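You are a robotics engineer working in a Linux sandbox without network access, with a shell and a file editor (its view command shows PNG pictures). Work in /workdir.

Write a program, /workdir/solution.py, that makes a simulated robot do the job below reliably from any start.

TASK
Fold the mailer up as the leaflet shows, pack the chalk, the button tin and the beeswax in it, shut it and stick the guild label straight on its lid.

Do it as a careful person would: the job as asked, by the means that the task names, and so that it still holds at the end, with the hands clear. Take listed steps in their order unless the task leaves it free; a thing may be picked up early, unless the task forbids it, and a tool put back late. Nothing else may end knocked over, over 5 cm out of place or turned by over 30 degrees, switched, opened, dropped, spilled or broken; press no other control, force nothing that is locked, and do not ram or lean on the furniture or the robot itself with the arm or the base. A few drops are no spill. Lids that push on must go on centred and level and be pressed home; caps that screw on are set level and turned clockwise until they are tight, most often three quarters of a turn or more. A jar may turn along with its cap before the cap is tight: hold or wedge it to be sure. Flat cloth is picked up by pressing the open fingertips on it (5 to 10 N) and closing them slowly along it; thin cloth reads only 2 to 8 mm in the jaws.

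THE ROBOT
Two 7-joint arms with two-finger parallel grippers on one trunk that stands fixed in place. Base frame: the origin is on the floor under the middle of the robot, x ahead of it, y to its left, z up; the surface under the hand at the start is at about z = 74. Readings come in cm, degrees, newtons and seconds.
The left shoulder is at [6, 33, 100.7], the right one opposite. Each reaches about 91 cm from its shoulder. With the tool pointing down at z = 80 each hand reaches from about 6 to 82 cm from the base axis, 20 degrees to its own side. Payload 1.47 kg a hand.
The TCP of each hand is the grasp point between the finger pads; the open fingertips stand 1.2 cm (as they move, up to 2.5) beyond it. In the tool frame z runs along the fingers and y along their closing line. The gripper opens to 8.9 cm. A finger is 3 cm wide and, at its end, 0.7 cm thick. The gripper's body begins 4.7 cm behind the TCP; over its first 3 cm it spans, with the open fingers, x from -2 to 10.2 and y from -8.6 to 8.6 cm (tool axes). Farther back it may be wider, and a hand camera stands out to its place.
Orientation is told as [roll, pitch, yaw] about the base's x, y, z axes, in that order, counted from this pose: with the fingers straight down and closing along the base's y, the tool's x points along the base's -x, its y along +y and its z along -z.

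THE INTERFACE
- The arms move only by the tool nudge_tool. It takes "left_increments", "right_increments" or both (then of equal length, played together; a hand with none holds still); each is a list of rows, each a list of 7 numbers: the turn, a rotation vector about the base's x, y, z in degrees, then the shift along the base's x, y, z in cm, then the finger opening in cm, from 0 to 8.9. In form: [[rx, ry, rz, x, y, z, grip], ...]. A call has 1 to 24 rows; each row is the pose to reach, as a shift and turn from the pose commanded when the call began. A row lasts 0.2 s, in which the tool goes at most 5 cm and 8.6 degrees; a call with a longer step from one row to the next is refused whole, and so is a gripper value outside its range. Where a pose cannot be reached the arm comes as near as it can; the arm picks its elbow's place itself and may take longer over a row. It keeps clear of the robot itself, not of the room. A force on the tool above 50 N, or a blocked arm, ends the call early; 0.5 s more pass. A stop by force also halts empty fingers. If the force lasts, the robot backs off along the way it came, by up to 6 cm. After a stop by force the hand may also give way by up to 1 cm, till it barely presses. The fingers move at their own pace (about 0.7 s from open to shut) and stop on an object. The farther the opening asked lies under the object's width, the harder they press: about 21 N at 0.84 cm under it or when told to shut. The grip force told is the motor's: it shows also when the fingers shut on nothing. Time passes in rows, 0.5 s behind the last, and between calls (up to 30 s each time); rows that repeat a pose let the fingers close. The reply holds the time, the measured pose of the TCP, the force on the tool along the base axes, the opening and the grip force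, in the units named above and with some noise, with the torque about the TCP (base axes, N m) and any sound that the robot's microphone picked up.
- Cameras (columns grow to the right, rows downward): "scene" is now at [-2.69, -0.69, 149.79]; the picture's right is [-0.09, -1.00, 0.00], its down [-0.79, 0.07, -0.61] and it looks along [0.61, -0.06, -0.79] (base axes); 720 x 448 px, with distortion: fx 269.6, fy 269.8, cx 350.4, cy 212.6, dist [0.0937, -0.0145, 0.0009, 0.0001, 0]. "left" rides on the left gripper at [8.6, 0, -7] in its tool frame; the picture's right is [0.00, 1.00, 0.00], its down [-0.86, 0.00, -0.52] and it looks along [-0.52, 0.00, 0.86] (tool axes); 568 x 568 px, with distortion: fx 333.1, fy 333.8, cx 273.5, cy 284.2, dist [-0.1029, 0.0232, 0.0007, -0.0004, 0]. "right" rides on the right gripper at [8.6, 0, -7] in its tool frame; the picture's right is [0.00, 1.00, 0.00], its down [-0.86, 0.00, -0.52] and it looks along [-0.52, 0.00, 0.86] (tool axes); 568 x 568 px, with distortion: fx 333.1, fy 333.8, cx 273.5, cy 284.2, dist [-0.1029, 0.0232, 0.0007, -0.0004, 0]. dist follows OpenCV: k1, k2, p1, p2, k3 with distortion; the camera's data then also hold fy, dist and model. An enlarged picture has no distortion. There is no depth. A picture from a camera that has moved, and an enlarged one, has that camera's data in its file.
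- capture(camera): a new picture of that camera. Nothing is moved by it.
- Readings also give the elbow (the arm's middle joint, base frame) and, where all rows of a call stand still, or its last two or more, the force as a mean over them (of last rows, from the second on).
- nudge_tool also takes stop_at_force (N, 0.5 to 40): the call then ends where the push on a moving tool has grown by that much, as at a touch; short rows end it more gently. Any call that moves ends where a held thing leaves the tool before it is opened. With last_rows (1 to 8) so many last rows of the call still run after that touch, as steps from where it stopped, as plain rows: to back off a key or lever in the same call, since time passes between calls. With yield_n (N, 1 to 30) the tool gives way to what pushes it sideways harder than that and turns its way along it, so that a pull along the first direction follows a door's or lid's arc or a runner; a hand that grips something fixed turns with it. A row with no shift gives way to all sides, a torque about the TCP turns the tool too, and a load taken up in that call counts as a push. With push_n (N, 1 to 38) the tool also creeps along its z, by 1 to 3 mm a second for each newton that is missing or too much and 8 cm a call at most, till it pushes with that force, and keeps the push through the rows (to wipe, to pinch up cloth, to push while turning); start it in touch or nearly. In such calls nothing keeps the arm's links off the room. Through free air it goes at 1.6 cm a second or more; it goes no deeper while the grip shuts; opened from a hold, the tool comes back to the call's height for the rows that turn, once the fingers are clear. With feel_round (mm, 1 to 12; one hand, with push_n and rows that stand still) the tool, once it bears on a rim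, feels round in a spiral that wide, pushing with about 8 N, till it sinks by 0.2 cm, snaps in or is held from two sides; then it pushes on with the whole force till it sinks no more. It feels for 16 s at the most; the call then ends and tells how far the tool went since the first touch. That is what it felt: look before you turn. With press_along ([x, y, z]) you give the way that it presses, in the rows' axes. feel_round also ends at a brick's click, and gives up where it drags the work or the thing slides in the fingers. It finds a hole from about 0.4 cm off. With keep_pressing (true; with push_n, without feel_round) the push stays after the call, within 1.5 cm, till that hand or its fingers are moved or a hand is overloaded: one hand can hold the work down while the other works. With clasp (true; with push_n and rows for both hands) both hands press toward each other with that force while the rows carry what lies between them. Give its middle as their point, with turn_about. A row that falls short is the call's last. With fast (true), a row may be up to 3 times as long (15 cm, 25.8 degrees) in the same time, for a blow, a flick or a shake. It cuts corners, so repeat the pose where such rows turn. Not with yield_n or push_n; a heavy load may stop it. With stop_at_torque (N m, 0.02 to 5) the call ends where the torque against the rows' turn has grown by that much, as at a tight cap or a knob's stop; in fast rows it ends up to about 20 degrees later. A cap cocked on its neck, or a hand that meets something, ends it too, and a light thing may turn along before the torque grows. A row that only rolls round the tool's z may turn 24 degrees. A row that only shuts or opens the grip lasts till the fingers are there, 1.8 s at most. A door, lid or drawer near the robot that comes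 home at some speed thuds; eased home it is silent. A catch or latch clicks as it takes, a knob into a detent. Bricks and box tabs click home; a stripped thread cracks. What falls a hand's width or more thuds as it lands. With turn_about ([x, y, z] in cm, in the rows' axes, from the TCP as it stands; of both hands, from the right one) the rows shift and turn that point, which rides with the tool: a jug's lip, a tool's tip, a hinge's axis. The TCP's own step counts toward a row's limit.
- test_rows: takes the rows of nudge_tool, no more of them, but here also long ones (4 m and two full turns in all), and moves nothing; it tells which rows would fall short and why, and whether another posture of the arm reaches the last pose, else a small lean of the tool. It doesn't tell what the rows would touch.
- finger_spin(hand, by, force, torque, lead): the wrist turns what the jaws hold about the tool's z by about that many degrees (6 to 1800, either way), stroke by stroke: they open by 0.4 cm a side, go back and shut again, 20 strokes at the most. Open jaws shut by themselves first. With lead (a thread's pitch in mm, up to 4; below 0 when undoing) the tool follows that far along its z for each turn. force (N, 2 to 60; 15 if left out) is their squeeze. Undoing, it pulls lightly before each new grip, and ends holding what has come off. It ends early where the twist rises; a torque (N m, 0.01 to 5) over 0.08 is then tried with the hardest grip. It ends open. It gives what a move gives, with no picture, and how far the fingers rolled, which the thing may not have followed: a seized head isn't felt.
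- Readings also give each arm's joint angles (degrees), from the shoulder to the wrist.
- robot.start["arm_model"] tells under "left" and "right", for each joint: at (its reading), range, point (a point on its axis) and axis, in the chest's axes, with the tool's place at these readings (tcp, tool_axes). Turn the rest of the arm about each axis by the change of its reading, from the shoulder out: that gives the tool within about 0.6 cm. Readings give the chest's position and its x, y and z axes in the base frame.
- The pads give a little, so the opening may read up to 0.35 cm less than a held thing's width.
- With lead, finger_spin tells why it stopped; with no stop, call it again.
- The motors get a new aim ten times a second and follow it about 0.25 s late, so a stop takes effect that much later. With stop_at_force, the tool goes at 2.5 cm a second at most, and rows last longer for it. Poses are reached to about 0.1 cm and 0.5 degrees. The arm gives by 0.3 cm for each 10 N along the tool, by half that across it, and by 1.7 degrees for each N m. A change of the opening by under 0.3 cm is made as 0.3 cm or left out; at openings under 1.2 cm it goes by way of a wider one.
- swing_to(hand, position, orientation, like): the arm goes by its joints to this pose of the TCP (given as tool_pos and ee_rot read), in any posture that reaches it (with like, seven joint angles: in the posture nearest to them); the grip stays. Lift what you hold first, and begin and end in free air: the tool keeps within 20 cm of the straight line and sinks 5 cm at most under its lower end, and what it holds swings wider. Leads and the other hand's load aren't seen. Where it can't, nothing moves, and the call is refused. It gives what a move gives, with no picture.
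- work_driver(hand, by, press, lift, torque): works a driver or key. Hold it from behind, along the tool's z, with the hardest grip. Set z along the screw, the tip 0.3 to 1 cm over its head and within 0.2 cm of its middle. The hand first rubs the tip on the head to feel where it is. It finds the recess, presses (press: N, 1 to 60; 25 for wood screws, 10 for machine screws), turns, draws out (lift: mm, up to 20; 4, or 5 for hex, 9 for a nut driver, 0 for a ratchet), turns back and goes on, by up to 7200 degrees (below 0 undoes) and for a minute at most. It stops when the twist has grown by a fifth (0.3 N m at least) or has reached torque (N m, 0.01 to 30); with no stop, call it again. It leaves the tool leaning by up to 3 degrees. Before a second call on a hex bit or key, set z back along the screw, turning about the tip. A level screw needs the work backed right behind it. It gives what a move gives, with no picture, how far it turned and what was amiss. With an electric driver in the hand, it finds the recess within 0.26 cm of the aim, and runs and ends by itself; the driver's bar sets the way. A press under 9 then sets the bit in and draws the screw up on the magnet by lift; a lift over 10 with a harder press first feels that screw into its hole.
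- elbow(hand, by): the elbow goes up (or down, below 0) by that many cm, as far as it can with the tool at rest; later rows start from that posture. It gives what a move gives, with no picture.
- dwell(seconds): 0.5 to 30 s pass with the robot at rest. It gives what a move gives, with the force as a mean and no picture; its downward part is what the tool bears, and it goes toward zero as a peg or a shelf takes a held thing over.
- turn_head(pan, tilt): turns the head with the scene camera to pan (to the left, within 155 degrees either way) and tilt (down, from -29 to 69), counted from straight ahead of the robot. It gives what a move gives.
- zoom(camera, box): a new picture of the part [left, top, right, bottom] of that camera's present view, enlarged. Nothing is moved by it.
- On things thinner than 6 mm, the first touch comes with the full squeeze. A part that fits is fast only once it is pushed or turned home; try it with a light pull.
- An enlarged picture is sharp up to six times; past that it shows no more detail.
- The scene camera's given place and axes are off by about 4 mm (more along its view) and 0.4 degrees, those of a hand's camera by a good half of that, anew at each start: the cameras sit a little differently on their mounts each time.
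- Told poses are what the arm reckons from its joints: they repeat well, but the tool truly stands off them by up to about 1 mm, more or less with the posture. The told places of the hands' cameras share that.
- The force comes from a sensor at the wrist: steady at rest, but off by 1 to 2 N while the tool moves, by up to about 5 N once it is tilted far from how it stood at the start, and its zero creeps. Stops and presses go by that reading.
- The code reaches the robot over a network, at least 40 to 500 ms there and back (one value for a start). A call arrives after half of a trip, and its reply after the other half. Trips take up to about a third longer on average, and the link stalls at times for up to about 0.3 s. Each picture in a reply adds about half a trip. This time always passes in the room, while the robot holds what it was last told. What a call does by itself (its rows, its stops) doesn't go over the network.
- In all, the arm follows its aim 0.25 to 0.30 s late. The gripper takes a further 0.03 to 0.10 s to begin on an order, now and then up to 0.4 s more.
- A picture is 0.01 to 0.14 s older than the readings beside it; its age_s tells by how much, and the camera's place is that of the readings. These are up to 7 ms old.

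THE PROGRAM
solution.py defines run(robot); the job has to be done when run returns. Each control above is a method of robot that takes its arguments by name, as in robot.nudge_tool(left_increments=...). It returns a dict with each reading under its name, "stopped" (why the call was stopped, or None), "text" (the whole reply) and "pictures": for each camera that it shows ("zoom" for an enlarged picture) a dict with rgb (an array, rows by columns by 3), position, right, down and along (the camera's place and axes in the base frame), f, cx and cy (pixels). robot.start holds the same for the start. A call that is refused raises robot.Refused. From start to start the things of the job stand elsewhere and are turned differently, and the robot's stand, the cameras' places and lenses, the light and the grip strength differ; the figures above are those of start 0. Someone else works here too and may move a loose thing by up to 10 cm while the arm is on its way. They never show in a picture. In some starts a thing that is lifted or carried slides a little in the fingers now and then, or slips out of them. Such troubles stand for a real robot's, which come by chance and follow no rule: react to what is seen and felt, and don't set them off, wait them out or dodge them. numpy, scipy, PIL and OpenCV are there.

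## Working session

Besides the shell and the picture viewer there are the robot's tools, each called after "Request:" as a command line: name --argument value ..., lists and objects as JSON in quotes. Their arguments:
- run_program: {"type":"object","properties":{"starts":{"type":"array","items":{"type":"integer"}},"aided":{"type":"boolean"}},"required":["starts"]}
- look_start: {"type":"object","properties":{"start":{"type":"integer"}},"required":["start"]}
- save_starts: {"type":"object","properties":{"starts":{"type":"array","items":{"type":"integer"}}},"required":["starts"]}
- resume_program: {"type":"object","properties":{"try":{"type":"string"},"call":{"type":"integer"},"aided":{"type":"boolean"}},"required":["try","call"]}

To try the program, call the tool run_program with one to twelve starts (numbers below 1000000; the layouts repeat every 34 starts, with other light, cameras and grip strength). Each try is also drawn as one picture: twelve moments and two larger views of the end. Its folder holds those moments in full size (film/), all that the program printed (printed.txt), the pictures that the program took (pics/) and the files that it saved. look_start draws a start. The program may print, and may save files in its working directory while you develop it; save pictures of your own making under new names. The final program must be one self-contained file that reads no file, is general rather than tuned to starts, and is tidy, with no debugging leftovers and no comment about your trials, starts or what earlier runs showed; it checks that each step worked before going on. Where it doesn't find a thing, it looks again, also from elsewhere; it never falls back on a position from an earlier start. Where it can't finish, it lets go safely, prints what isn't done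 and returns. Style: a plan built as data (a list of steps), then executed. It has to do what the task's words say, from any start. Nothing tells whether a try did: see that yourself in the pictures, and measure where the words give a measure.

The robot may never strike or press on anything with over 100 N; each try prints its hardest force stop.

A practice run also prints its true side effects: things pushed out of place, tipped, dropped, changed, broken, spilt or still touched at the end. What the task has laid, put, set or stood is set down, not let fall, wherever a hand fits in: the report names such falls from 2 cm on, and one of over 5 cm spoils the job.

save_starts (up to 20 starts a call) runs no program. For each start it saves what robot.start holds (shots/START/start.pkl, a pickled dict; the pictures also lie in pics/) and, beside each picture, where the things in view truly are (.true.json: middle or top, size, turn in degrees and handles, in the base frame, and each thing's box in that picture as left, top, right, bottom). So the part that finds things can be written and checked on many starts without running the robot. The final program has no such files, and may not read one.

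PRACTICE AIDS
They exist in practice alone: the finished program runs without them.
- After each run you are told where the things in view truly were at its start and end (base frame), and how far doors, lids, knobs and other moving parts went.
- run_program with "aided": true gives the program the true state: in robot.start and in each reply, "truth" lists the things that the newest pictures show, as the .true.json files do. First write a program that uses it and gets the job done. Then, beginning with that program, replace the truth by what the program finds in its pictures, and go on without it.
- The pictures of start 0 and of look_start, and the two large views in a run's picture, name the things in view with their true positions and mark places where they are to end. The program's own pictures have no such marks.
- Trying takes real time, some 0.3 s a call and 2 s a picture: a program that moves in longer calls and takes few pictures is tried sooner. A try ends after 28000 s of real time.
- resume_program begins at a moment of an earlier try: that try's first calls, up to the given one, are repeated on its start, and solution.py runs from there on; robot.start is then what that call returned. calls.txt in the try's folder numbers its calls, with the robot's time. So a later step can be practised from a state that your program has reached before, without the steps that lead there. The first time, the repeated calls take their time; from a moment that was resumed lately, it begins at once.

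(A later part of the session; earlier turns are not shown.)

Request:
resume_program --try "029_start36" --call 43 --aided true

```text
start 36: the program crashed; ended at 205 s after 56 calls; force stops 1, the hardest at 56 N; side effects: swap box flap is still touched; swap box left inner is still touched; picture: runs/030_start36/film.png
truly, at the start (base frame, cm): mailer middle [52.9, 1.6, 74.1], turned -90.0 degrees; chalk middle [74.9, 25.7, 74.8], turned -118.0 degrees; mailer inside top [53.3, 1.6, 74.3], turned -90.0 degrees; button tin middle [59.6, 41.2, 74.8], turned 105.0 degrees; beeswax middle [65.1, 22.5, 74.8], turned -157.0 degrees; guild label middle [55.4, -39.6, 81.6], turned -74.0 degrees; mailer right front ear middle [44.7, -9.6, 74.1], turned to -0.0 degrees (shut 90.0, open 0.0); mailer right outer wall middle [52.8, -10.8, 74.1], turned to -0.0 degrees (shut 90.0, open 0.0); mailer right wall top middle [52.7, -14.2, 74.1], turned to -0.0 degrees (shut 90.0, open 0.0); mailer right inner wall middle [52.7, -17.5, 74.1], turned to -0.0 degrees (shut 90.0, open 0.0); mailer front wall middle [44.7, 1.6, 74.1], turned to 0.0 degrees (shut 90.0, open 0.0); mailer right back ear middle [60.8, -9.7, 74.1], turned to 0.0 degrees (shut 90.0, open 0.0); mailer left inner wall middle [53.0, 20.7, 74.1], turned to -0.0 degrees (shut 90.0, open 0.0); mailer left wall top middle [53.0, 17.4, 74.1], turned to -0.0 degrees (shut 90.0, open 0.0); mailer left front ear middle [44.9, 12.9, 74.1], turned to -0.0 degrees (shut 90.0, open 0.0); mailer back wall middle [61.1, 1.5, 74.1], turned to -0.0 degrees (shut 90.0, open 0.0)
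truly, at the end (base frame, cm): mailer middle [46.2, 0.1, 74.4], turned -88.0 degrees; chalk middle [74.9, 25.7, 74.8], turned -118.0 degrees; mailer inside top [46.6, 0.2, 74.6], turned -88.0 degrees; button tin middle [59.6, 41.2, 74.8], turned 105.0 degrees; beeswax middle [65.1, 22.5, 74.8], turned -157.0 degrees; guild label middle [55.4, -39.6, 81.6], turned -74.0 degrees; mailer left inner wall middle [45.8, 11.7, 79.3], turned to 7.1 degrees (shut 90.0, open 0.0); mailer left front ear middle [42.4, 9.8, 77.3], turned to 72.2 degrees (shut 90.0, open 0.0); mailer tuck flap middle [50.9, 0.8, 93.2], turned to -0.6 degrees (shut 90.0, open 0.0); mailer left back ear middle [48.8, 9.5, 77.1], turned to 85.2 degrees (shut 90.0, open 0.0); mailer left outer wall middle [45.8, 12.1, 75.7], turned to 31.8 degrees (shut 90.0, open 0.0); mailer left wall top middle [45.7, 14.5, 77.4], turned to 109.8 degrees (shut 90.0, open 0.0); mailer left lid wing middle [50.7, 11.0, 85.2], turned to 0.7 degrees (shut 90.0, open 0.0); mailer right lid wing middle [51.5, -9.8, 85.8], turned to 0.5 degrees (shut 90.0, open 0.0); mailer front wall middle [40.5, 0.0, 77.4], turned to 81.3 degrees (shut 90.0, open 0.0); mailer lid middle [51.1, 0.6, 85.5], turned to 2.3 degrees (shut 90.0, open 0.0)
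truly, parts that move: mailer right front ear turns from 90 (shut) to 0 (open) degrees: -0 at the start, -17.2 to 143.1 on the way, 79.4 at the end; mailer right outer wall turns from 90 (shut) to 0 (open) degrees: -0 at the start, -0.2 to 90.4 on the way, 37.1 at the end; mailer right wall top turns from 90 (shut) to 0 (open) degrees: -0 at the start, -0.1 to 90.2 on the way, 38.9 at the end; mailer right inner wall turns from 90 (shut) to 0 (open) degrees: -0 at the start, -0 to 38.1 on the way, 12.5 at the end; mailer front wall turns from 90 (shut) to 0 (open) degrees: 0 at the start, 0 to 81.3 on the way, 81.3 at the end; mailer right back ear turns from 90 (shut) to 0 (open) degrees: 0 at the start, -21 to 145.3 on the way, 83.2 at the end; mailer left inner wall turns from 90 (shut) to 0 (open) degrees: -0 at the start, -0 to 33.2 on the way, 7.1 at the end; mailer left wall top turns from 90 (shut) to 0 (open) degrees: -0 at the start, -0 to 109.8 on the way, 109.8 at the end
 -89.0 0
inner level [4.38, -1.57, 6.65] F [ 0.7 -0.1  2.3] bw=90 fw=78 lid=2 rbe=90 rfe=91 riw=38 rlw=1 row=90 rwt=53 tf=-1 [45.8, 1.3, 74.2] -89.0 0
opened [7.74, -1.59, 6.74] F [ 0.1 -0.2  1.8] fw=78 llw=1 lid=2 rbe=85 rfe=80 riw=35 rlw=1 row=32 rwt=74 tf=-1 [45.8, 1.3, 74.2] -89.0 0
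down [7.84, -1.38, 2.81] F [-0.3  1.1  6.5] bw=91 fw=80 llw=1 rbe=96 rfe=106 riw=29 rlw=1 row=45 rwt=90 tf=-3 [46.3, 1.7, 74.2] -89.0 1
pinched [8.78, -1.46, 2.61] F [-0.3 -1.7 11.3] fw=80 llw=1 lid=3 rbe=86 rfe=86 riw=30 rlw=1 row=36 rwt=90 tf=-3 [46.2, 1.6, 74.2] -89.0 0
3.04
seated [8.55, -1.43, 2.56] F [-0.5 -5.7 20.6] fw=80 llw=1 lid=3 rbe=86 rfe=92 riw=30 rlw=1 row=38 rwt=90 tf=-3 [46.2, 1.6, 74.2] -89.0 0
free [9.04, -1.6, 9.03] F [-0.4  0.   0.2] fw=81 llw=1 lid=2 rbe=87 rfe=80 riw=17 rlw=1 row=45 rwt=49 tf=-2 [46.1, 1.4, 74.2] -89.0 0
box [46.1  1.3] -88.5 lbe=-6 llw=1 lid=2 rbe=86 rfe=80 riw=12 rlw=1 row=37 rwt=39 tf=-2
box [46.   1.3] -88.3 lbe=-6 llw=1 lid=1 rbe=83 riw=12 rlw=1 row=37 rwt=39 tf=-1
lid held [4.53, 9.29, 18.27] F [-0.1  0.7  2.9] bw=76 llw=1 lid=1 rbe=83 rfe=79 riw=12 rlw=1 row=37 rwt=39 [45.9, 1.1, 74.2] -88.0 0
0.28
box [45.9  1.1] -88.3 bw=76 lbe=-6 lfe=-17 llw=1 lid=0 rbe=83 riw=12 rlw=1
ear over [7.18, -3.0, 2.06] F [0.7 0.6 0.2] bw=76 fw=80 lbe=-6 lfe=144 llw=1 rlw=1 [45.8, 1.0, 74.2] -88.0 0
ear done [17.04, -1.99, 7.03] F [ 0.3  0.1 -0.1] lbe=-6 lfe=81 llw=1 rbe=83 riw=12 rlw=1 tf=1 [45.8, 1.1, 74.2] -88.0 0
ear over [7.51, 3.08, 1.76] F [ 2.1 -1.4  0.7] bw=70 fw=80 lbe=150 lfe=81 llw=1 low=3 lwt=0 lid=3 rlw=1 tf=4 [44.4, -0.1, 74.6] -87.0 3
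ear done [16.89, 2.26, 7.12] F [-0.  0.  0.] bw=70 lbe=85 lfe=81 llw=1 low=2 lwt=0 lid=2 rbe=83 rlw=1 tf=4 [44.4, 0.2, 74.5] -87.0 2
under [21.52, -0.07, 1.33] F [ 0.5 -0.3 -0.4] bw=71 lbe=85 lfe=81 llw=1 low=1 lwt=0 lid=-1 rbe=83 rlw=1 tf=-2 [46.6, 0.0, 79.6] -87.0 8
on finger [21.49, -0.08, 1.34] F [1.  0.2 0.3] lbe=85 lfe=81 liw=5 llw=1 low=10 lwt=6 lid=2 rbe=83 riw=12 rlw=1 [45.8, 0.3, 74.4] -88.0 1
outer up [8.92, -1.67, 10.65] F [ 0.4 -0.4  0.4] bw=89 fw=79 lbe=90 lfe=89 liw=6 llw=1 low=90 lwt=10 lid=2 rlw=1 [45.8, 0.4, 74.4] -88.0 1
inner level [4.47, -1.65, 6.51] F [1.2 0.5 2.7] bw=89 fw=79 lbe=90 lfe=90 liw=33 llw=1 low=90 lwt=61 lid=2 rlw=1 [45.8, 0.4, 74.3] -88.0 1
opened [7.79, -1.74, 6.62] F [ 0.5 -0.6  1.6] bw=89 fw=80 lbe=85 lfe=81 liw=26 llw=1 low=37 lwt=75 lid=2 rlw=0 [45.7, 0.5, 74.3] -88.0 1
   >> stopped in row 10 (left hand): the force on the tool passed its limit at 56
force stop
```

```bash
cd /workdir; dev/pr 030 190 | head -24; dev/sheet 030 3 500 '*seat' '*tc' 'd' 'fail'
```

```text
lid held [4.53, 9.37, 18.27] F [0.7 0.  1.2] bw=77 fw=78 llw=1 lid=0 rbe=-6 rfe=-17 [45.6, 1.3, 74.2] -89.0 0
0.28
box [45.6  1.3] -88.9 bw=76 lbe=-6 llw=1 lid=0 rbe=-6 rfe=-17
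ear over [7.19, -3.0, 2.11] F [0.7 1.3 2.3] bw=76 fw=81 llw=1 lid=0 rbe=-6 rfe=143 [45.4, 1.4, 74.1] -89.0 0
ear done [16.95, -2.05, 7.05] F [-0.3  0.5  1.9] lbe=-6 llw=1 lid=0 rbe=-6 rfe=80 tf=1 [45.2, 1.3, 74.2] -89.0 0
ear over [7.45, 3.23, 1.95] F [ 1.3 -0.2  1.7] bw=74 llw=1 lid=1 rbe=145 rfe=79 row=1 tf=2 [45.0, 1.6, 74.3] -89.0 1
ear done [17.01, 1.96, 7.04] F [-0.4  0.9  1.9] lbe=-6 llw=1 lid=1 rbe=83 rfe=79 rlw=1 row=1 tf=2 [44.9, 1.5, 74.2] -89.0 1
under [21.49, -0.06, 1.46] F [0.  0.6 2.2] bw=71 lbe=-6 llw=1 lid=-0 rbe=83 rfe=79 row=1 tf=-2 [46.4, 1.5, 79.7] -89.0 8
on finger [21.57, -0.05, 1.45] F [1.1 0.6 2.3] lbe=-6 llw=1 lid=1 rbe=83 rfe=79 riw=6 rlw=1 row=11 rwt=6 [45.9, 1.3, 74.2] -89.0 0
outer up [8.87, -1.67, 10.77] F [1.2 0.1 0. ] fw=78 llw=1 lid=2 rbe=90 rfe=90 riw=9 rlw=1 row=90 rwt=11 tf=-1 [45.8, 1.3, 74.2] -89.0 0
inner level [4.38, -1.57, 6.65] F [ 0.7 -0.1  2.3] bw=90 fw=78 lid=2 rbe=90 rfe=91 riw=38 rlw=1 row=90 rwt=53 tf=-1 [45.8, 1.3, 74.2] -89.0 0
opened [7.74, -1.59, 6.74] F [ 0.1 -0.2  1.8] fw=78 llw=1 lid=2 rbe=85 rfe=80 riw=35 rlw=1 row=32 rwt=74 tf=-1 [45.8, 1.3, 74.2] -89.0 0
down [7.84, -1.38, 2.81] F [-0.3  1.1  6.5] bw=91 fw=80 llw=1 rbe=96 rfe=106 riw=29 rlw=1 row=45 rwt=90 tf=-3 [46.3, 1.7, 74.2] -89.0 1
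pinched [8.78, -1.46, 2.61] F [-0.3 -1.7 11.3] fw=80 llw=1 lid=3 rbe=86 rfe=86 riw=30 rlw=1 row=36 rwt=90 tf=-3 [46.2, 1.6, 74.2] -89.0 0
3.04
seated [8.55, -1.43, 2.56] F [-0.5 -5.7 20.6] fw=80 llw=1 lid=3 rbe=86 rfe=92 riw=30 rlw=1 row=38 rwt=90 tf=-3 [46.2, 1.6, 74.2] -89.0 0
free [9.04, -1.6, 9.03] F [-0.4  0.   0.2] fw=81 llw=1 lid=2 rbe=87 rfe=80 riw=17 rlw=1 row=45 rwt=49 tf=-2 [46.1, 1.4, 74.2] -89.0 0
box [46.1  1.3] -88.5 lbe=-6 llw=1 lid=2 rbe=86 rfe=80 riw=12 rlw=1 row=37 rwt=39 tf=-2
box [46.   1.3] -88.3 lbe=-6 llw=1 lid=1 rbe=83 riw=12 rlw=1 row=37 rwt=39 tf=-1
lid held [4.53, 9.29, 18.27] F [-0.1  0.7  2.9] bw=76 llw=1 lid=1 rbe=83 rfe=79 riw=12 rlw=1 row=37 rwt=39 [45.9, 1.1, 74.2] -88.0 0
0.28
box [45.9  1.1] -88.3 bw=76 lbe=-6 lfe=-17 llw=1 lid=0 rbe=83 riw=12 rlw=1
ear over [7.18, -3.0, 2.06] F [0.7 0.6 0.2] bw=76 fw=80 lbe=-6 lfe=144 llw=1 rlw=1 [45.8, 1.0, 74.2] -88.0 0
ear done [17.04, -1.99, 7.03] F [ 0.3  0.1 -0.1] lbe=-6 lfe=81 llw=1 rbe=83 riw=12 rlw=1 tf=1 [45.8, 1.1, 74.2] -88.0 0
/workdir/runs/030_start36 2
```

View /tmp/s.png

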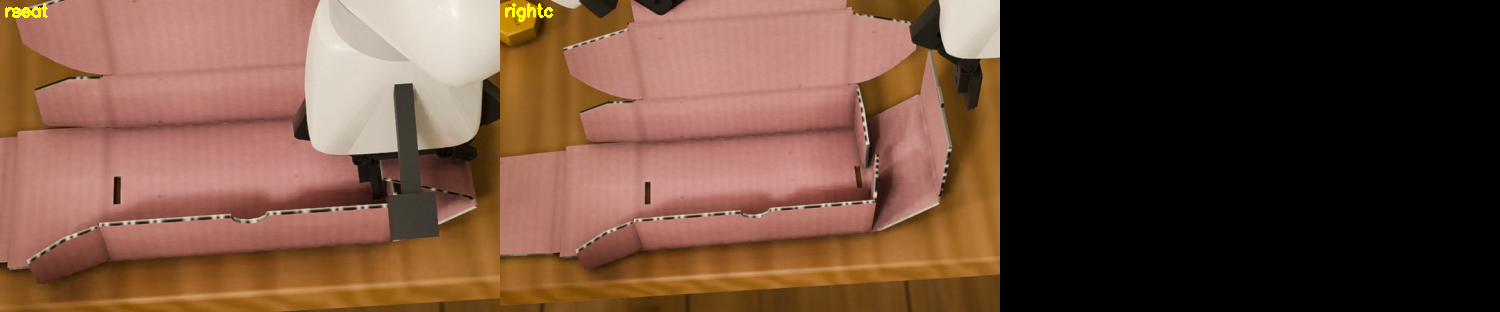

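```bash
cd /workdir; ls; ls dev; wc -l dev/*.py
```

```text
__pycache__
dev
pics
runs
shots
solution.py
start0
dry
e1.py
e10.py
e11.py
e12.py
e13.py
e2.py
e3.py
e4.py
e5.py
e6.py
e7.py
e8.py
e9.py
geo.py
lib.py
mk
pr
sheet
steps.py
util.py
   20 dev/e1.py
   10 dev/e10.py
   15 dev/e11.py
    7 dev/e12.py
    9 dev/e13.py
   34 dev/e2.py
   12 dev/e3.py
   32 dev/e4.py
   17 dev/e5.py
   13 dev/e6.py
   15 dev/e7.py
   14 dev/e8.py
   16 dev/e9.py
   58 dev/geo.py
  224 dev/lib.py
   73 dev/steps.py
   26 dev/util.py
  595 total
```

```bash
cd /workdir; cat dev/lib.py
```

```text
import numpy as np, cv2, json
from scipy.spatial.transform import Rotation as Rot
R0=np.diag([-1.,1.,-1.])
def A(*x): return np.array(x,float)
def unit(v): v=np.array(v,float); return v/np.linalg.norm(v)
def rz(a): return Rot.from_euler('z',a,degrees=True).as_matrix()
def ry(a): return Rot.from_euler('y',a,degrees=True).as_matrix()
def rx(a): return Rot.from_euler('x',a,degrees=True).as_matrix()
def rv(ax,a): return Rot.from_rotvec(unit(ax)*np.radians(a)).as_matrix()
def rpy(e): return Rot.from_euler('xyz',e,degrees=True).as_matrix()@R0
def to_rpy(R): return Rot.from_matrix(R@R0).as_euler('xyz',degrees=True)
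def rvec(R): return Rot.from_matrix(R).as_rotvec(degrees=True)
def down(yaw): return rz(yaw)@R0
def frame(z,x):
    z=unit(z); x=unit(np.array(x,float)-z*np.dot(x,z)); return np.column_stack([x,np.cross(z,x),z])
H=('left','right')
class Rig:
    def __init__(s,robot):
        s.robot=robot; s.r=robot.start; s.cmd={}; s.truth={}; s.n=0
        s.take(robot.start); s.kin={h:Kin(robot.start.get('arm_model',ARM_MODEL)[h],A(*robot.start['chest position'])) for h in H}
        for h in H:
            s.cmd[h]=[s.pos(h),s.rot(h),float(np.clip(s.r[h+'_width'],0,8.9))]
            if s.cmd[h][2]<0.3: s.cmd[h][2]=0.
    def take(s,r):
        if 'left_tool_pos' in r:
            s.r=r
            with open('joints.txt','a') as f: f.write(json.dumps([r['clock'],*[[r.get(h+k) for k in ('_tool_pos','_ee_rot','_joint angles','_elbow','_ft_force','_width')] for h in H]])+'\n')
        if 'truth' in r: s.truth={t['name']:t for t in r['truth']}
        return r
    def pos(s,h): return A(*s.r[h+'_tool_pos'])
    def rot(s,h): return rpy(s.r[h+'_ee_rot'])
    def force(s,h): return A(*s.r[h+'_ft_force'])
    def sync(s,h): s.cmd[h][0]=s.pos(h); s.cmd[h][1]=s.rot(h)
    def move(s,step=4.0,turn=8.0,**kw):
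        ways={h:kw.pop(h) for h in H if h in kw}
        n=max(len(w) for w in ways.values())
        cur={h:list(s.cmd[h]) for h in ways}; rows={h:[] for h in ways}
        for i in range(n):
            tg={}
            k=1
            for h,w in ways.items():
                t=w[min(i,len(w)-1)]; t=list(t)+[None]*(3-len(t))
                t=[cur[h][j] if t[j] is None else t[j] for j in range(3)]; t[0]=np.array(t[0],float); tg[h]=t
                k=max(k,int(np.ceil(np.linalg.norm(t[0]-cur[h][0])/step-1e-6)),int(np.ceil(np.linalg.norm(rvec(t[1]@cur[h][1].T))/turn-1e-6)))
            for h in ways:
                c,t=cur[h],tg[h]; w=rvec(t[1]@c[1].T)
                for j in range(1,k+1):
                    f=j/k
                    rows[h].append([c[0]+(t[0]-c[0])*f,Rot.from_rotvec(w*f,degrees=True).as_matrix()@c[1],c[2]+(t[2]-c[2])*f])
                cur[h]=t
        N=len(next(iter(rows.values())))
        for a in range(0,N,24):
            args={}
            for h in ways:
                c=s.cmd[h]
                args[h+'_increments']=[[*map(float,rvec(R@c[1].T)),*map(float,p-c[0]),float(np.clip(g,0,8.9))] for p,R,g in rows[h][a:a+24]]
            r=s.take(s.robot.nudge_tool(**args,**kw))
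            for h in ways: s.cmd[h]=list(rows[h][a:a+24][-1])
            extra=[l for l in r['text'].split('\n') if not l.startswith(('clock','left_','right_','chest','head pan','left joints allow','right joints allow')) and 'stops so far' not in l]
            extra=[l[:230] for l in extra if l and l!=r['stopped']]
            if extra or r['stopped']: print('   >>',(r['stopped'] or '')[:75],*extra)
            short='out of reach' in r['text'] and not r['stopped'] and any(np.linalg.norm(s.pos(h)-s.cmd[h][0])>1 or np.linalg.norm(rvec(s.rot(h)@s.cmd[h][1].T))>6 for h in ways)
            if r['stopped'] and 'held thing left' in r['stopped'] and not getattr(s,'carry',False) and 'push_n' not in kw:
                k=a+int(r['stopped'].split('row ')[1].split()[0])
                for h in ways: s.sync(h)
                return s.move(step=step,turn=turn,**{h:rows[h][min(k,N-1):] for h in ways},**kw)
            if r['stopped'] or short or 'push_n' in kw or 'yield_n' in kw:
                for h in ways: s.sync(h)
                if r['stopped'] and 'passed its limit' in r['stopped']: raise SystemExit('force stop')
                if short: raise RuntimeError('short '+str([s.r[h+'_joint angles'] for h in H]))
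                if r['stopped']: return r
            else:
                for h in ways:
                    if np.linalg.norm(s.force(h))<3 and (np.linalg.norm(s.pos(h)-s.cmd[h][0])>.18 or np.linalg.norm(rvec(s.rot(h)@s.cmd[h][1].T))>.8): s.sync(h)
        return r
    def go(s,h,p=None,R=None,g=None,**kw): return s.move(**{h:[(p,R,g)]},**kw)
    def by(s,h,d,**kw): return s.go(h,s.cmd[h][0]+A(*d),**kw)
    def grip(s,h,g):
        s.cmd[h][2]=g; return s.go(h,g=g)
    def swing(s,h,p,R,like=None):
        kw={} if like is None else {'like':list(map(float,like))}
        r=s.take(s.robot.swing_to(hand=h,position=list(map(float,p)),orientation=list(map(float,to_rpy(R))),**kw)); s.cmd[h][:2]=[np.array(p,float),R]
        if r['stopped']: print('swing',r['stopped']); s.sync(h)
        return r
    def fly(s,h,p,R):
        q,c=s.kin[h].best(p,R,s.r[h+'_joint angles'])
        return s.swing(h,p,R,q)
    def tidy(s,h,tol=30):
        q,e=s.kin[h].upright(*s.cmd[h][:2]); now=A(*s.r[h+'_joint angles'])
        if e<5e-3 and np.abs(q-now)[:3].max()>tol: print('   tidy',h,now.round(),q.round()); s.swing(h,*s.cmd[h][:2],q)
    def dwell(s,t=0.5): return s.take(s.robot.dwell(seconds=t))
    def cap(s,cam,name=None):
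        r=s.take(s.robot.capture(camera=cam)); p=r['pictures'][cam]
        if name: s.save(p,name)
        return p
    def save(s,p,name):
        cv2.imwrite(name+'.png',p['rgb'][:,:,::-1]); json.dump({k:(v.tolist() if hasattr(v,'tolist') else v) for k,v in p.items() if k!='rgb'},open(name+'.json','w'))
    def zoom(s,cam,box,name=None):
        r=s.take(s.robot.zoom(camera=cam,box=[int(b) for b in box])); p=r['pictures']['zoom']
        if name: s.save(p,name)
        return p
    def show(s,tag='',hands=H):
        print(tag,f"t={s.r['clock']}",*[f"{h[0]}: p={s.r[h+'_tool_pos']} e={np.linalg.norm(s.pos(h)-s.cmd[h][0]):.2f} F={s.r[h+'_ft_force']} w={s.r[h+'_width']}".replace(', ',' ') for h in hands])
    def angles(s):
        return ' '.join(f"{''.join(w[0] for w in k.split()[1:]) if len(k.split())>2 else k.split()[1]}={t['now']:.0f}" for k,t in sorted(s.truth.items()) if 'now' in t)
def project(p,X):
    X=np.atleast_2d(X)-np.array(p['position']); x=X@p['right']/(X@p['along']); y=X@p['down']/(X@p['along'])
    if 'dist' in p:
        k1,k2,p1,p2,k3=p['dist']; r=x*x+y*y; k=1+k1*r+k2*r*r+k3*r**3
        x,y=x*k+2*p1*x*y+p2*(r+2*x*x),y*k+p1*(r+2*y*y)+2*p2*x*y
    return np.column_stack([x*p['f']+p['cx'],y*p.get('fy',p['f'])+p['cy']])
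TIP=2.45
class Box:
    def __init__(s,c,yaw): s.c=A(c[0],c[1],74.0); s.yaw=yaw; s.R=rz(yaw)
    def __call__(s,u,v,z=0): return s.c+s.R@A(u,v,z)
    def d(s,u,v,z=0): return s.R@A(u,v,z)
def tcp(tip,R): return np.array(tip,float)-R[:,2]*TIP
def look(g,name,c,half=24):
    sc=g.sc=getattr(g,'sc',None) or g.robot.start.get('pictures',{}).get('scene') or g.cap('scene'); u=project(sc,c)[0]; k=sc['f']*half/np.linalg.norm(A(*c)-sc['position'])
    g.zoom('scene',[u[0]-k,u[1]-k*.62,u[0]+k,u[1]+k*.62],name)
def lean(D,toward,a):
    "tool D tilted by a so that its tip points along the level direction toward"
    return rv(np.cross([0,0,-1],toward),a)@D
def at(point,R,off): return np.array(point,float)-R@A(*off)
ARM_MODEL={'left': {'at': [38.8, -18.09, -14.91, 120.32, -4.68, 77.22, -154.3], 'range': [[-175.0, 175.0], [-116.0, 118.0], [-175.0, 175.0], [-3.0, 181.0], [-175.0, 175.0], [-95.0, 178.0], [-175.0, 175.0]], 'point': [[6.0, 33.0, 0.0], [6.0, 33.0, 0.0], [-1.09, 38.7, 27.85], [3.52, 36.73, 29.43], [35.44, 22.11, 29.4], [35.44, 22.11, 29.4], [42.3, 18.82, 19.7]], 'axis': [[0.0, 0.0, -1.0], [0.6266, 0.7793, 0.0], [0.242, -0.1945, -0.9506], [0.4148, 0.9064, -0.0799], [-0.8793, 0.4219, 0.2209], [0.4325, 0.9016, -0.0004], [-0.0001, 0.0005, 1.0]], 'slides': [False, False, False, False, False, False, False], 'tcp': [42.3, 18.82, 4.72], 'tool_axes': [[-1.0, -0.0013, -0.0001], [-0.0013, 1.0, -0.0005], [0.0001, -0.0005, -1.0]]}, 'right': {'at': [55.12, -9.73, -25.32, 114.59, -4.39, 74.38, -148.85], 'range': [[-175.0, 175.0], [-116.0, 118.0], [-175.0, 175.0], [-3.0, 181.0], [-175.0, 175.0], [-95.0, 178.0], [-175.0, 175.0]], 'point': [[6.0, -33.0, 0.0], [6.0, -33.0, 0.0], [3.17, -37.06, 28.88], [7.68, -34.51, 29.68], [37.95, -16.8, 27.83], [37.95, -16.8, 27.83], [44.43, -12.87, 18.12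]], 'axis': [[0.0, 0.0, 1.0], [-0.8204, 0.5718, 0.0], [-0.0967, -0.1387, 0.9856], [-0.5005, 0.8627, 0.0723], [0.8225, 0.4999, -0.2711], [-0.5197, 0.8543, -0.0014], [-0.0009, -0.0022, -1.0]], 'slides': [False, False, False, False, False, False, False], 'tcp': [44.42, -12.9, 3.14], 'tool_axes': [[-1.0, -0.0029, 0.001], [-0.0029, 1.0, -0.0022], [-0.0009, -0.0022, -1.0]]}}
class Kin:
    def __init__(s,m,chest):
        s.q0=np.radians(m['at']); s.lim=np.radians(m['range']); s.pt=np.array(m['point'])+chest; s.ax=np.array([unit(a) for a in m['axis']])
        s.tcp=A(*m['tcp'])+chest; s.R=Rot.from_matrix(np.array(m['tool_axes']).T).as_matrix()
        s.side=np.sign(s.pt[0,1])
    def fk(s,q):
        Rs=Rot.from_rotvec(s.ax*(q-s.q0)[:,None]).as_matrix(); R=np.eye(3); t=np.zeros(3); P=[];X=[]
        for i in range(7):
            P.append(R@s.pt[i]+t); X.append(R@s.ax[i]); t=t+R@(s.pt[i]-Rs[i]@s.pt[i]); R=R@Rs[i]
        return R@s.tcp+t,R@s.R,np.array(P),np.array(X)
    def ik(s,p,R,q,it=60):
        q=np.array(q,float)
        for _ in range(it):
            t,T,P,X=s.fk(q); e=np.r_[(p-t)/30,Rot.from_matrix(R@T.T).as_rotvec()]
            if np.linalg.norm(e)<1e-3: break
            J=np.vstack([np.cross(X,t-P).T/30,X.T]); d=J.T@np.linalg.solve(J@J.T+1e-3*np.eye(6),e)
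            q=q+d*min(1,.4/np.abs(d).max()); q[6]=(q[6]+np.pi)%(2*np.pi)-np.pi
            q[:6]=np.clip(q[:6],s.lim[:6,0],s.lim[:6,1])
        return q,np.linalg.norm(e)
    def track(s,p,R,q):
        q=np.array(q,float); nom=np.radians([25,-10,0,110,0,80,0]); w=A(1,1,1,0,.6,0,0)
        for k in range(14):
            t,T,P,X=s.fk(q); e=np.r_[(p-t)/30,Rot.from_matrix(R@T.T).as_rotvec()]
            J=np.vstack([np.cross(X,t-P).T/30,X.T]); Ji=J.T@np.linalg.inv(J@J.T+(2e-3+.3*e@e)*np.eye(6)); d=Ji@e
            q=np.clip(q+d*min(1,.15/np.abs(d).max()),s.lim[:,0],s.lim[:,1])
            if k>4 and np.linalg.norm(e)<1e-3: break
        return q,np.linalg.norm(e)
    def upright(s,p,R):
        q=np.radians([25,0,0,110,0,70,-90.]); free=[0,1,3,4,5,6]
        for k in range(80):
            t,T,P,X=s.fk(q); e=np.r_[(p-t)/30,Rot.from_matrix(R@T.T).as_rotvec()]
            if np.linalg.norm(e)<1e-3: break
            J=np.vstack([np.cross(X,t-P).T/30,X.T])[:,free]; d=J.T@np.linalg.solve(J@J.T+(1e-3+.05*e@e)*np.eye(6),e)
            q[free]+=d*min(1,.3/np.abs(d).max()); q[6]=(q[6]+np.pi)%(2*np.pi)-np.pi; q[:6]=np.clip(q[:6],s.lim[:6,0],s.lim[:6,1])
        return np.degrees(q),np.linalg.norm(e)
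    def best(s,p,R,now=None):
        out=[]
        for seed in ([30,-20,0,110,0,80,0],[0,20,30,110,0,80,0],[-20,30,60,110,-30,80,0],[40,30,0,110,40,80,0],[40,30,0,110,-40,80,0]):
            q,e=s.ik(np.array(p,float),R,np.radians(seed))
            P=s.fk(q)[2]; m=np.degrees(np.minimum(q-s.lim[:,0],s.lim[:,1]-q)).min()
            out.append((1000*e+max(0,20-m)-P[3,2]*.5+.1*abs(np.degrees(q[4])),np.degrees(q),e))
        c,q,e=min(out,key=lambda x:x[0]); return q,e
def true_box(g):
    T=g.truth; m=T['mailer']; c=A(*m['centre'][:2]); yaw=m['yaw']
    loc={'mailer left outer wall':(-9.3,0),'mailer right outer wall':(9.3,0),'mailer front wall':(0,-5.15),'mailer back wall':(0,5.15)}
    an=[]
    for n,y0 in (('mailer left outer wall',90),('mailer right outer wall',-90),('mailer front wall',180),('mailer back wall',0)):
        if n in T: a=T[n]['axis']; an.append((np.degrees(np.arctan2(a[1],a[0]))-y0-yaw+180)%360-180)
    if an: yaw+=np.clip(np.mean(an),-.5,.5)
    return Box(c,yaw)
def tip_len(g): return 2.45+np.sqrt(5.5**2-(g/2-.9)**2)-5.426
class Arm:
    """poses as (a,v,z,la,lv,spin,grip): a = outward on the hand's own side, body leaning (la,lv), spin 0 camera to robot, 90 inward"""
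    def __init__(s,g,h): s.g=g; s.h=h; s.sg=-1 if h=='left' else 1
    def pose(s,q):
        B=s.g.B; a,v,z,la,lv,spin,gr=q; R=B.R@rx(-lv)@ry(s.sg*la)@down(90-s.sg*spin)
        return B(s.sg*a,v,z)-R[:,2]*tip_len(gr),R,gr
    def now(s,real=False):
        B=s.g.B; p,R,gr=s.g.cmd[s.h]
        if real: p,R=s.g.pos(s.h),s.g.rot(s.h)
        u,v,z=B.R.T@(p+R[:,2]*tip_len(gr)-B.c); x,y,w=Rot.from_matrix(B.R.T@R@R0).as_euler('XYZ',degrees=True)
        return A(s.sg*u,v,z,s.sg*y,-x,(s.sg*(90-w)+60)%360-60,gr)
    def fill(s,q,cur): return A(*[c if x is None else x for x,c in zip(list(q)+[None]*(7-len(q)),cur)])
    def go(s,*pts,**kw): return together(s.g,{s:pts},**kw)
    def tidy(s): s.g.tidy(s.h)
    def unpress(s,up=2.5): s.g.by(s.h,(0,0,up))
    def F(s): f=s.g.B.R.T@s.g.force(s.h); return A(s.sg*f[0],f[1],f[2]).round(1)
    def press(s,n=20): return s.g.move(**{s.h:[(None,)]*6},push_n=n,keep_pressing=True,press_along=[0,0,-1])
    def rep(s,tag=''):
        m=s.g.truth.get('mailer',{}); print(tag,s.now(True)[:3].round(2).tolist(),'F',s.F(),s.g.angles(),m.get('centre'),m.get('yaw'),m.get('tilt'))
def together(g,ways,step=4.,turn=8.,**kw):
    cur={a:a.now() for a in ways}; out={a.h:[] for a in ways}
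    for i in range(max(map(len,ways.values()))):
        tg={a:a.fill(w[min(i,len(w)-1)],cur[a]) for a,w in ways.items()}
        k=max(1,*[int(np.ceil(max(np.linalg.norm(tg[a][:3]-cur[a][:3])/step,np.linalg.norm(tg[a][3:6]-cur[a][3:6])/turn)-1e-3)) for a in ways])
        for a in ways: out[a.h]+=[a.pose(cur[a]+(tg[a]-cur[a])*j/k) for j in range(1,k+1)]
        cur=tg
    return g.move(**out,step=4.9,turn=8.5,**kw)
def setup(robot):
    g=Rig(robot); g.sc=g.cap('scene'); g.B=true_box(g); return g,Arm(g,'left'),Arm(g,'right')
def cs(a): a=np.radians(a); return np.cos(a),np.sin(a)
KNOWN={}
def angles(s):
    KNOWN.update({k:t['now'] for k,t in s.truth.items() if 'now' in t})
    return ' '.join(f"{''.join(w[0] for w in k.split()[1:]) if len(k.split())>2 else k.split()[1]}={t['now']:.0f}" for k,t in sorted(s.truth.items()) if abs(t.get('now',0))>=.5)
Rig.angles=angles

def hint(g,**ang):
    if dry(g): g.robot.ang.update(ang)
def dry(g): return type(g.robot).__name__=='Fake'

def variant(n):
    import os,re
    m=re.search(r'start(\d+)',os.getcwd()); return (int(m.group(1))//34)%n if m else 0

def need(g,**ang):
    have={(''.join(w[0] for w in k.split()[1:]) if len(k.split())>2 else k.split()[1]):t['now'] for k,t in g.truth.items() if 'now' in t}
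    for k,v in ang.items():
        if have.get(k,999)<v: look(g,'fail',g.B(0,0,5),24); raise SystemExit(f'need {k}>={v}')
```

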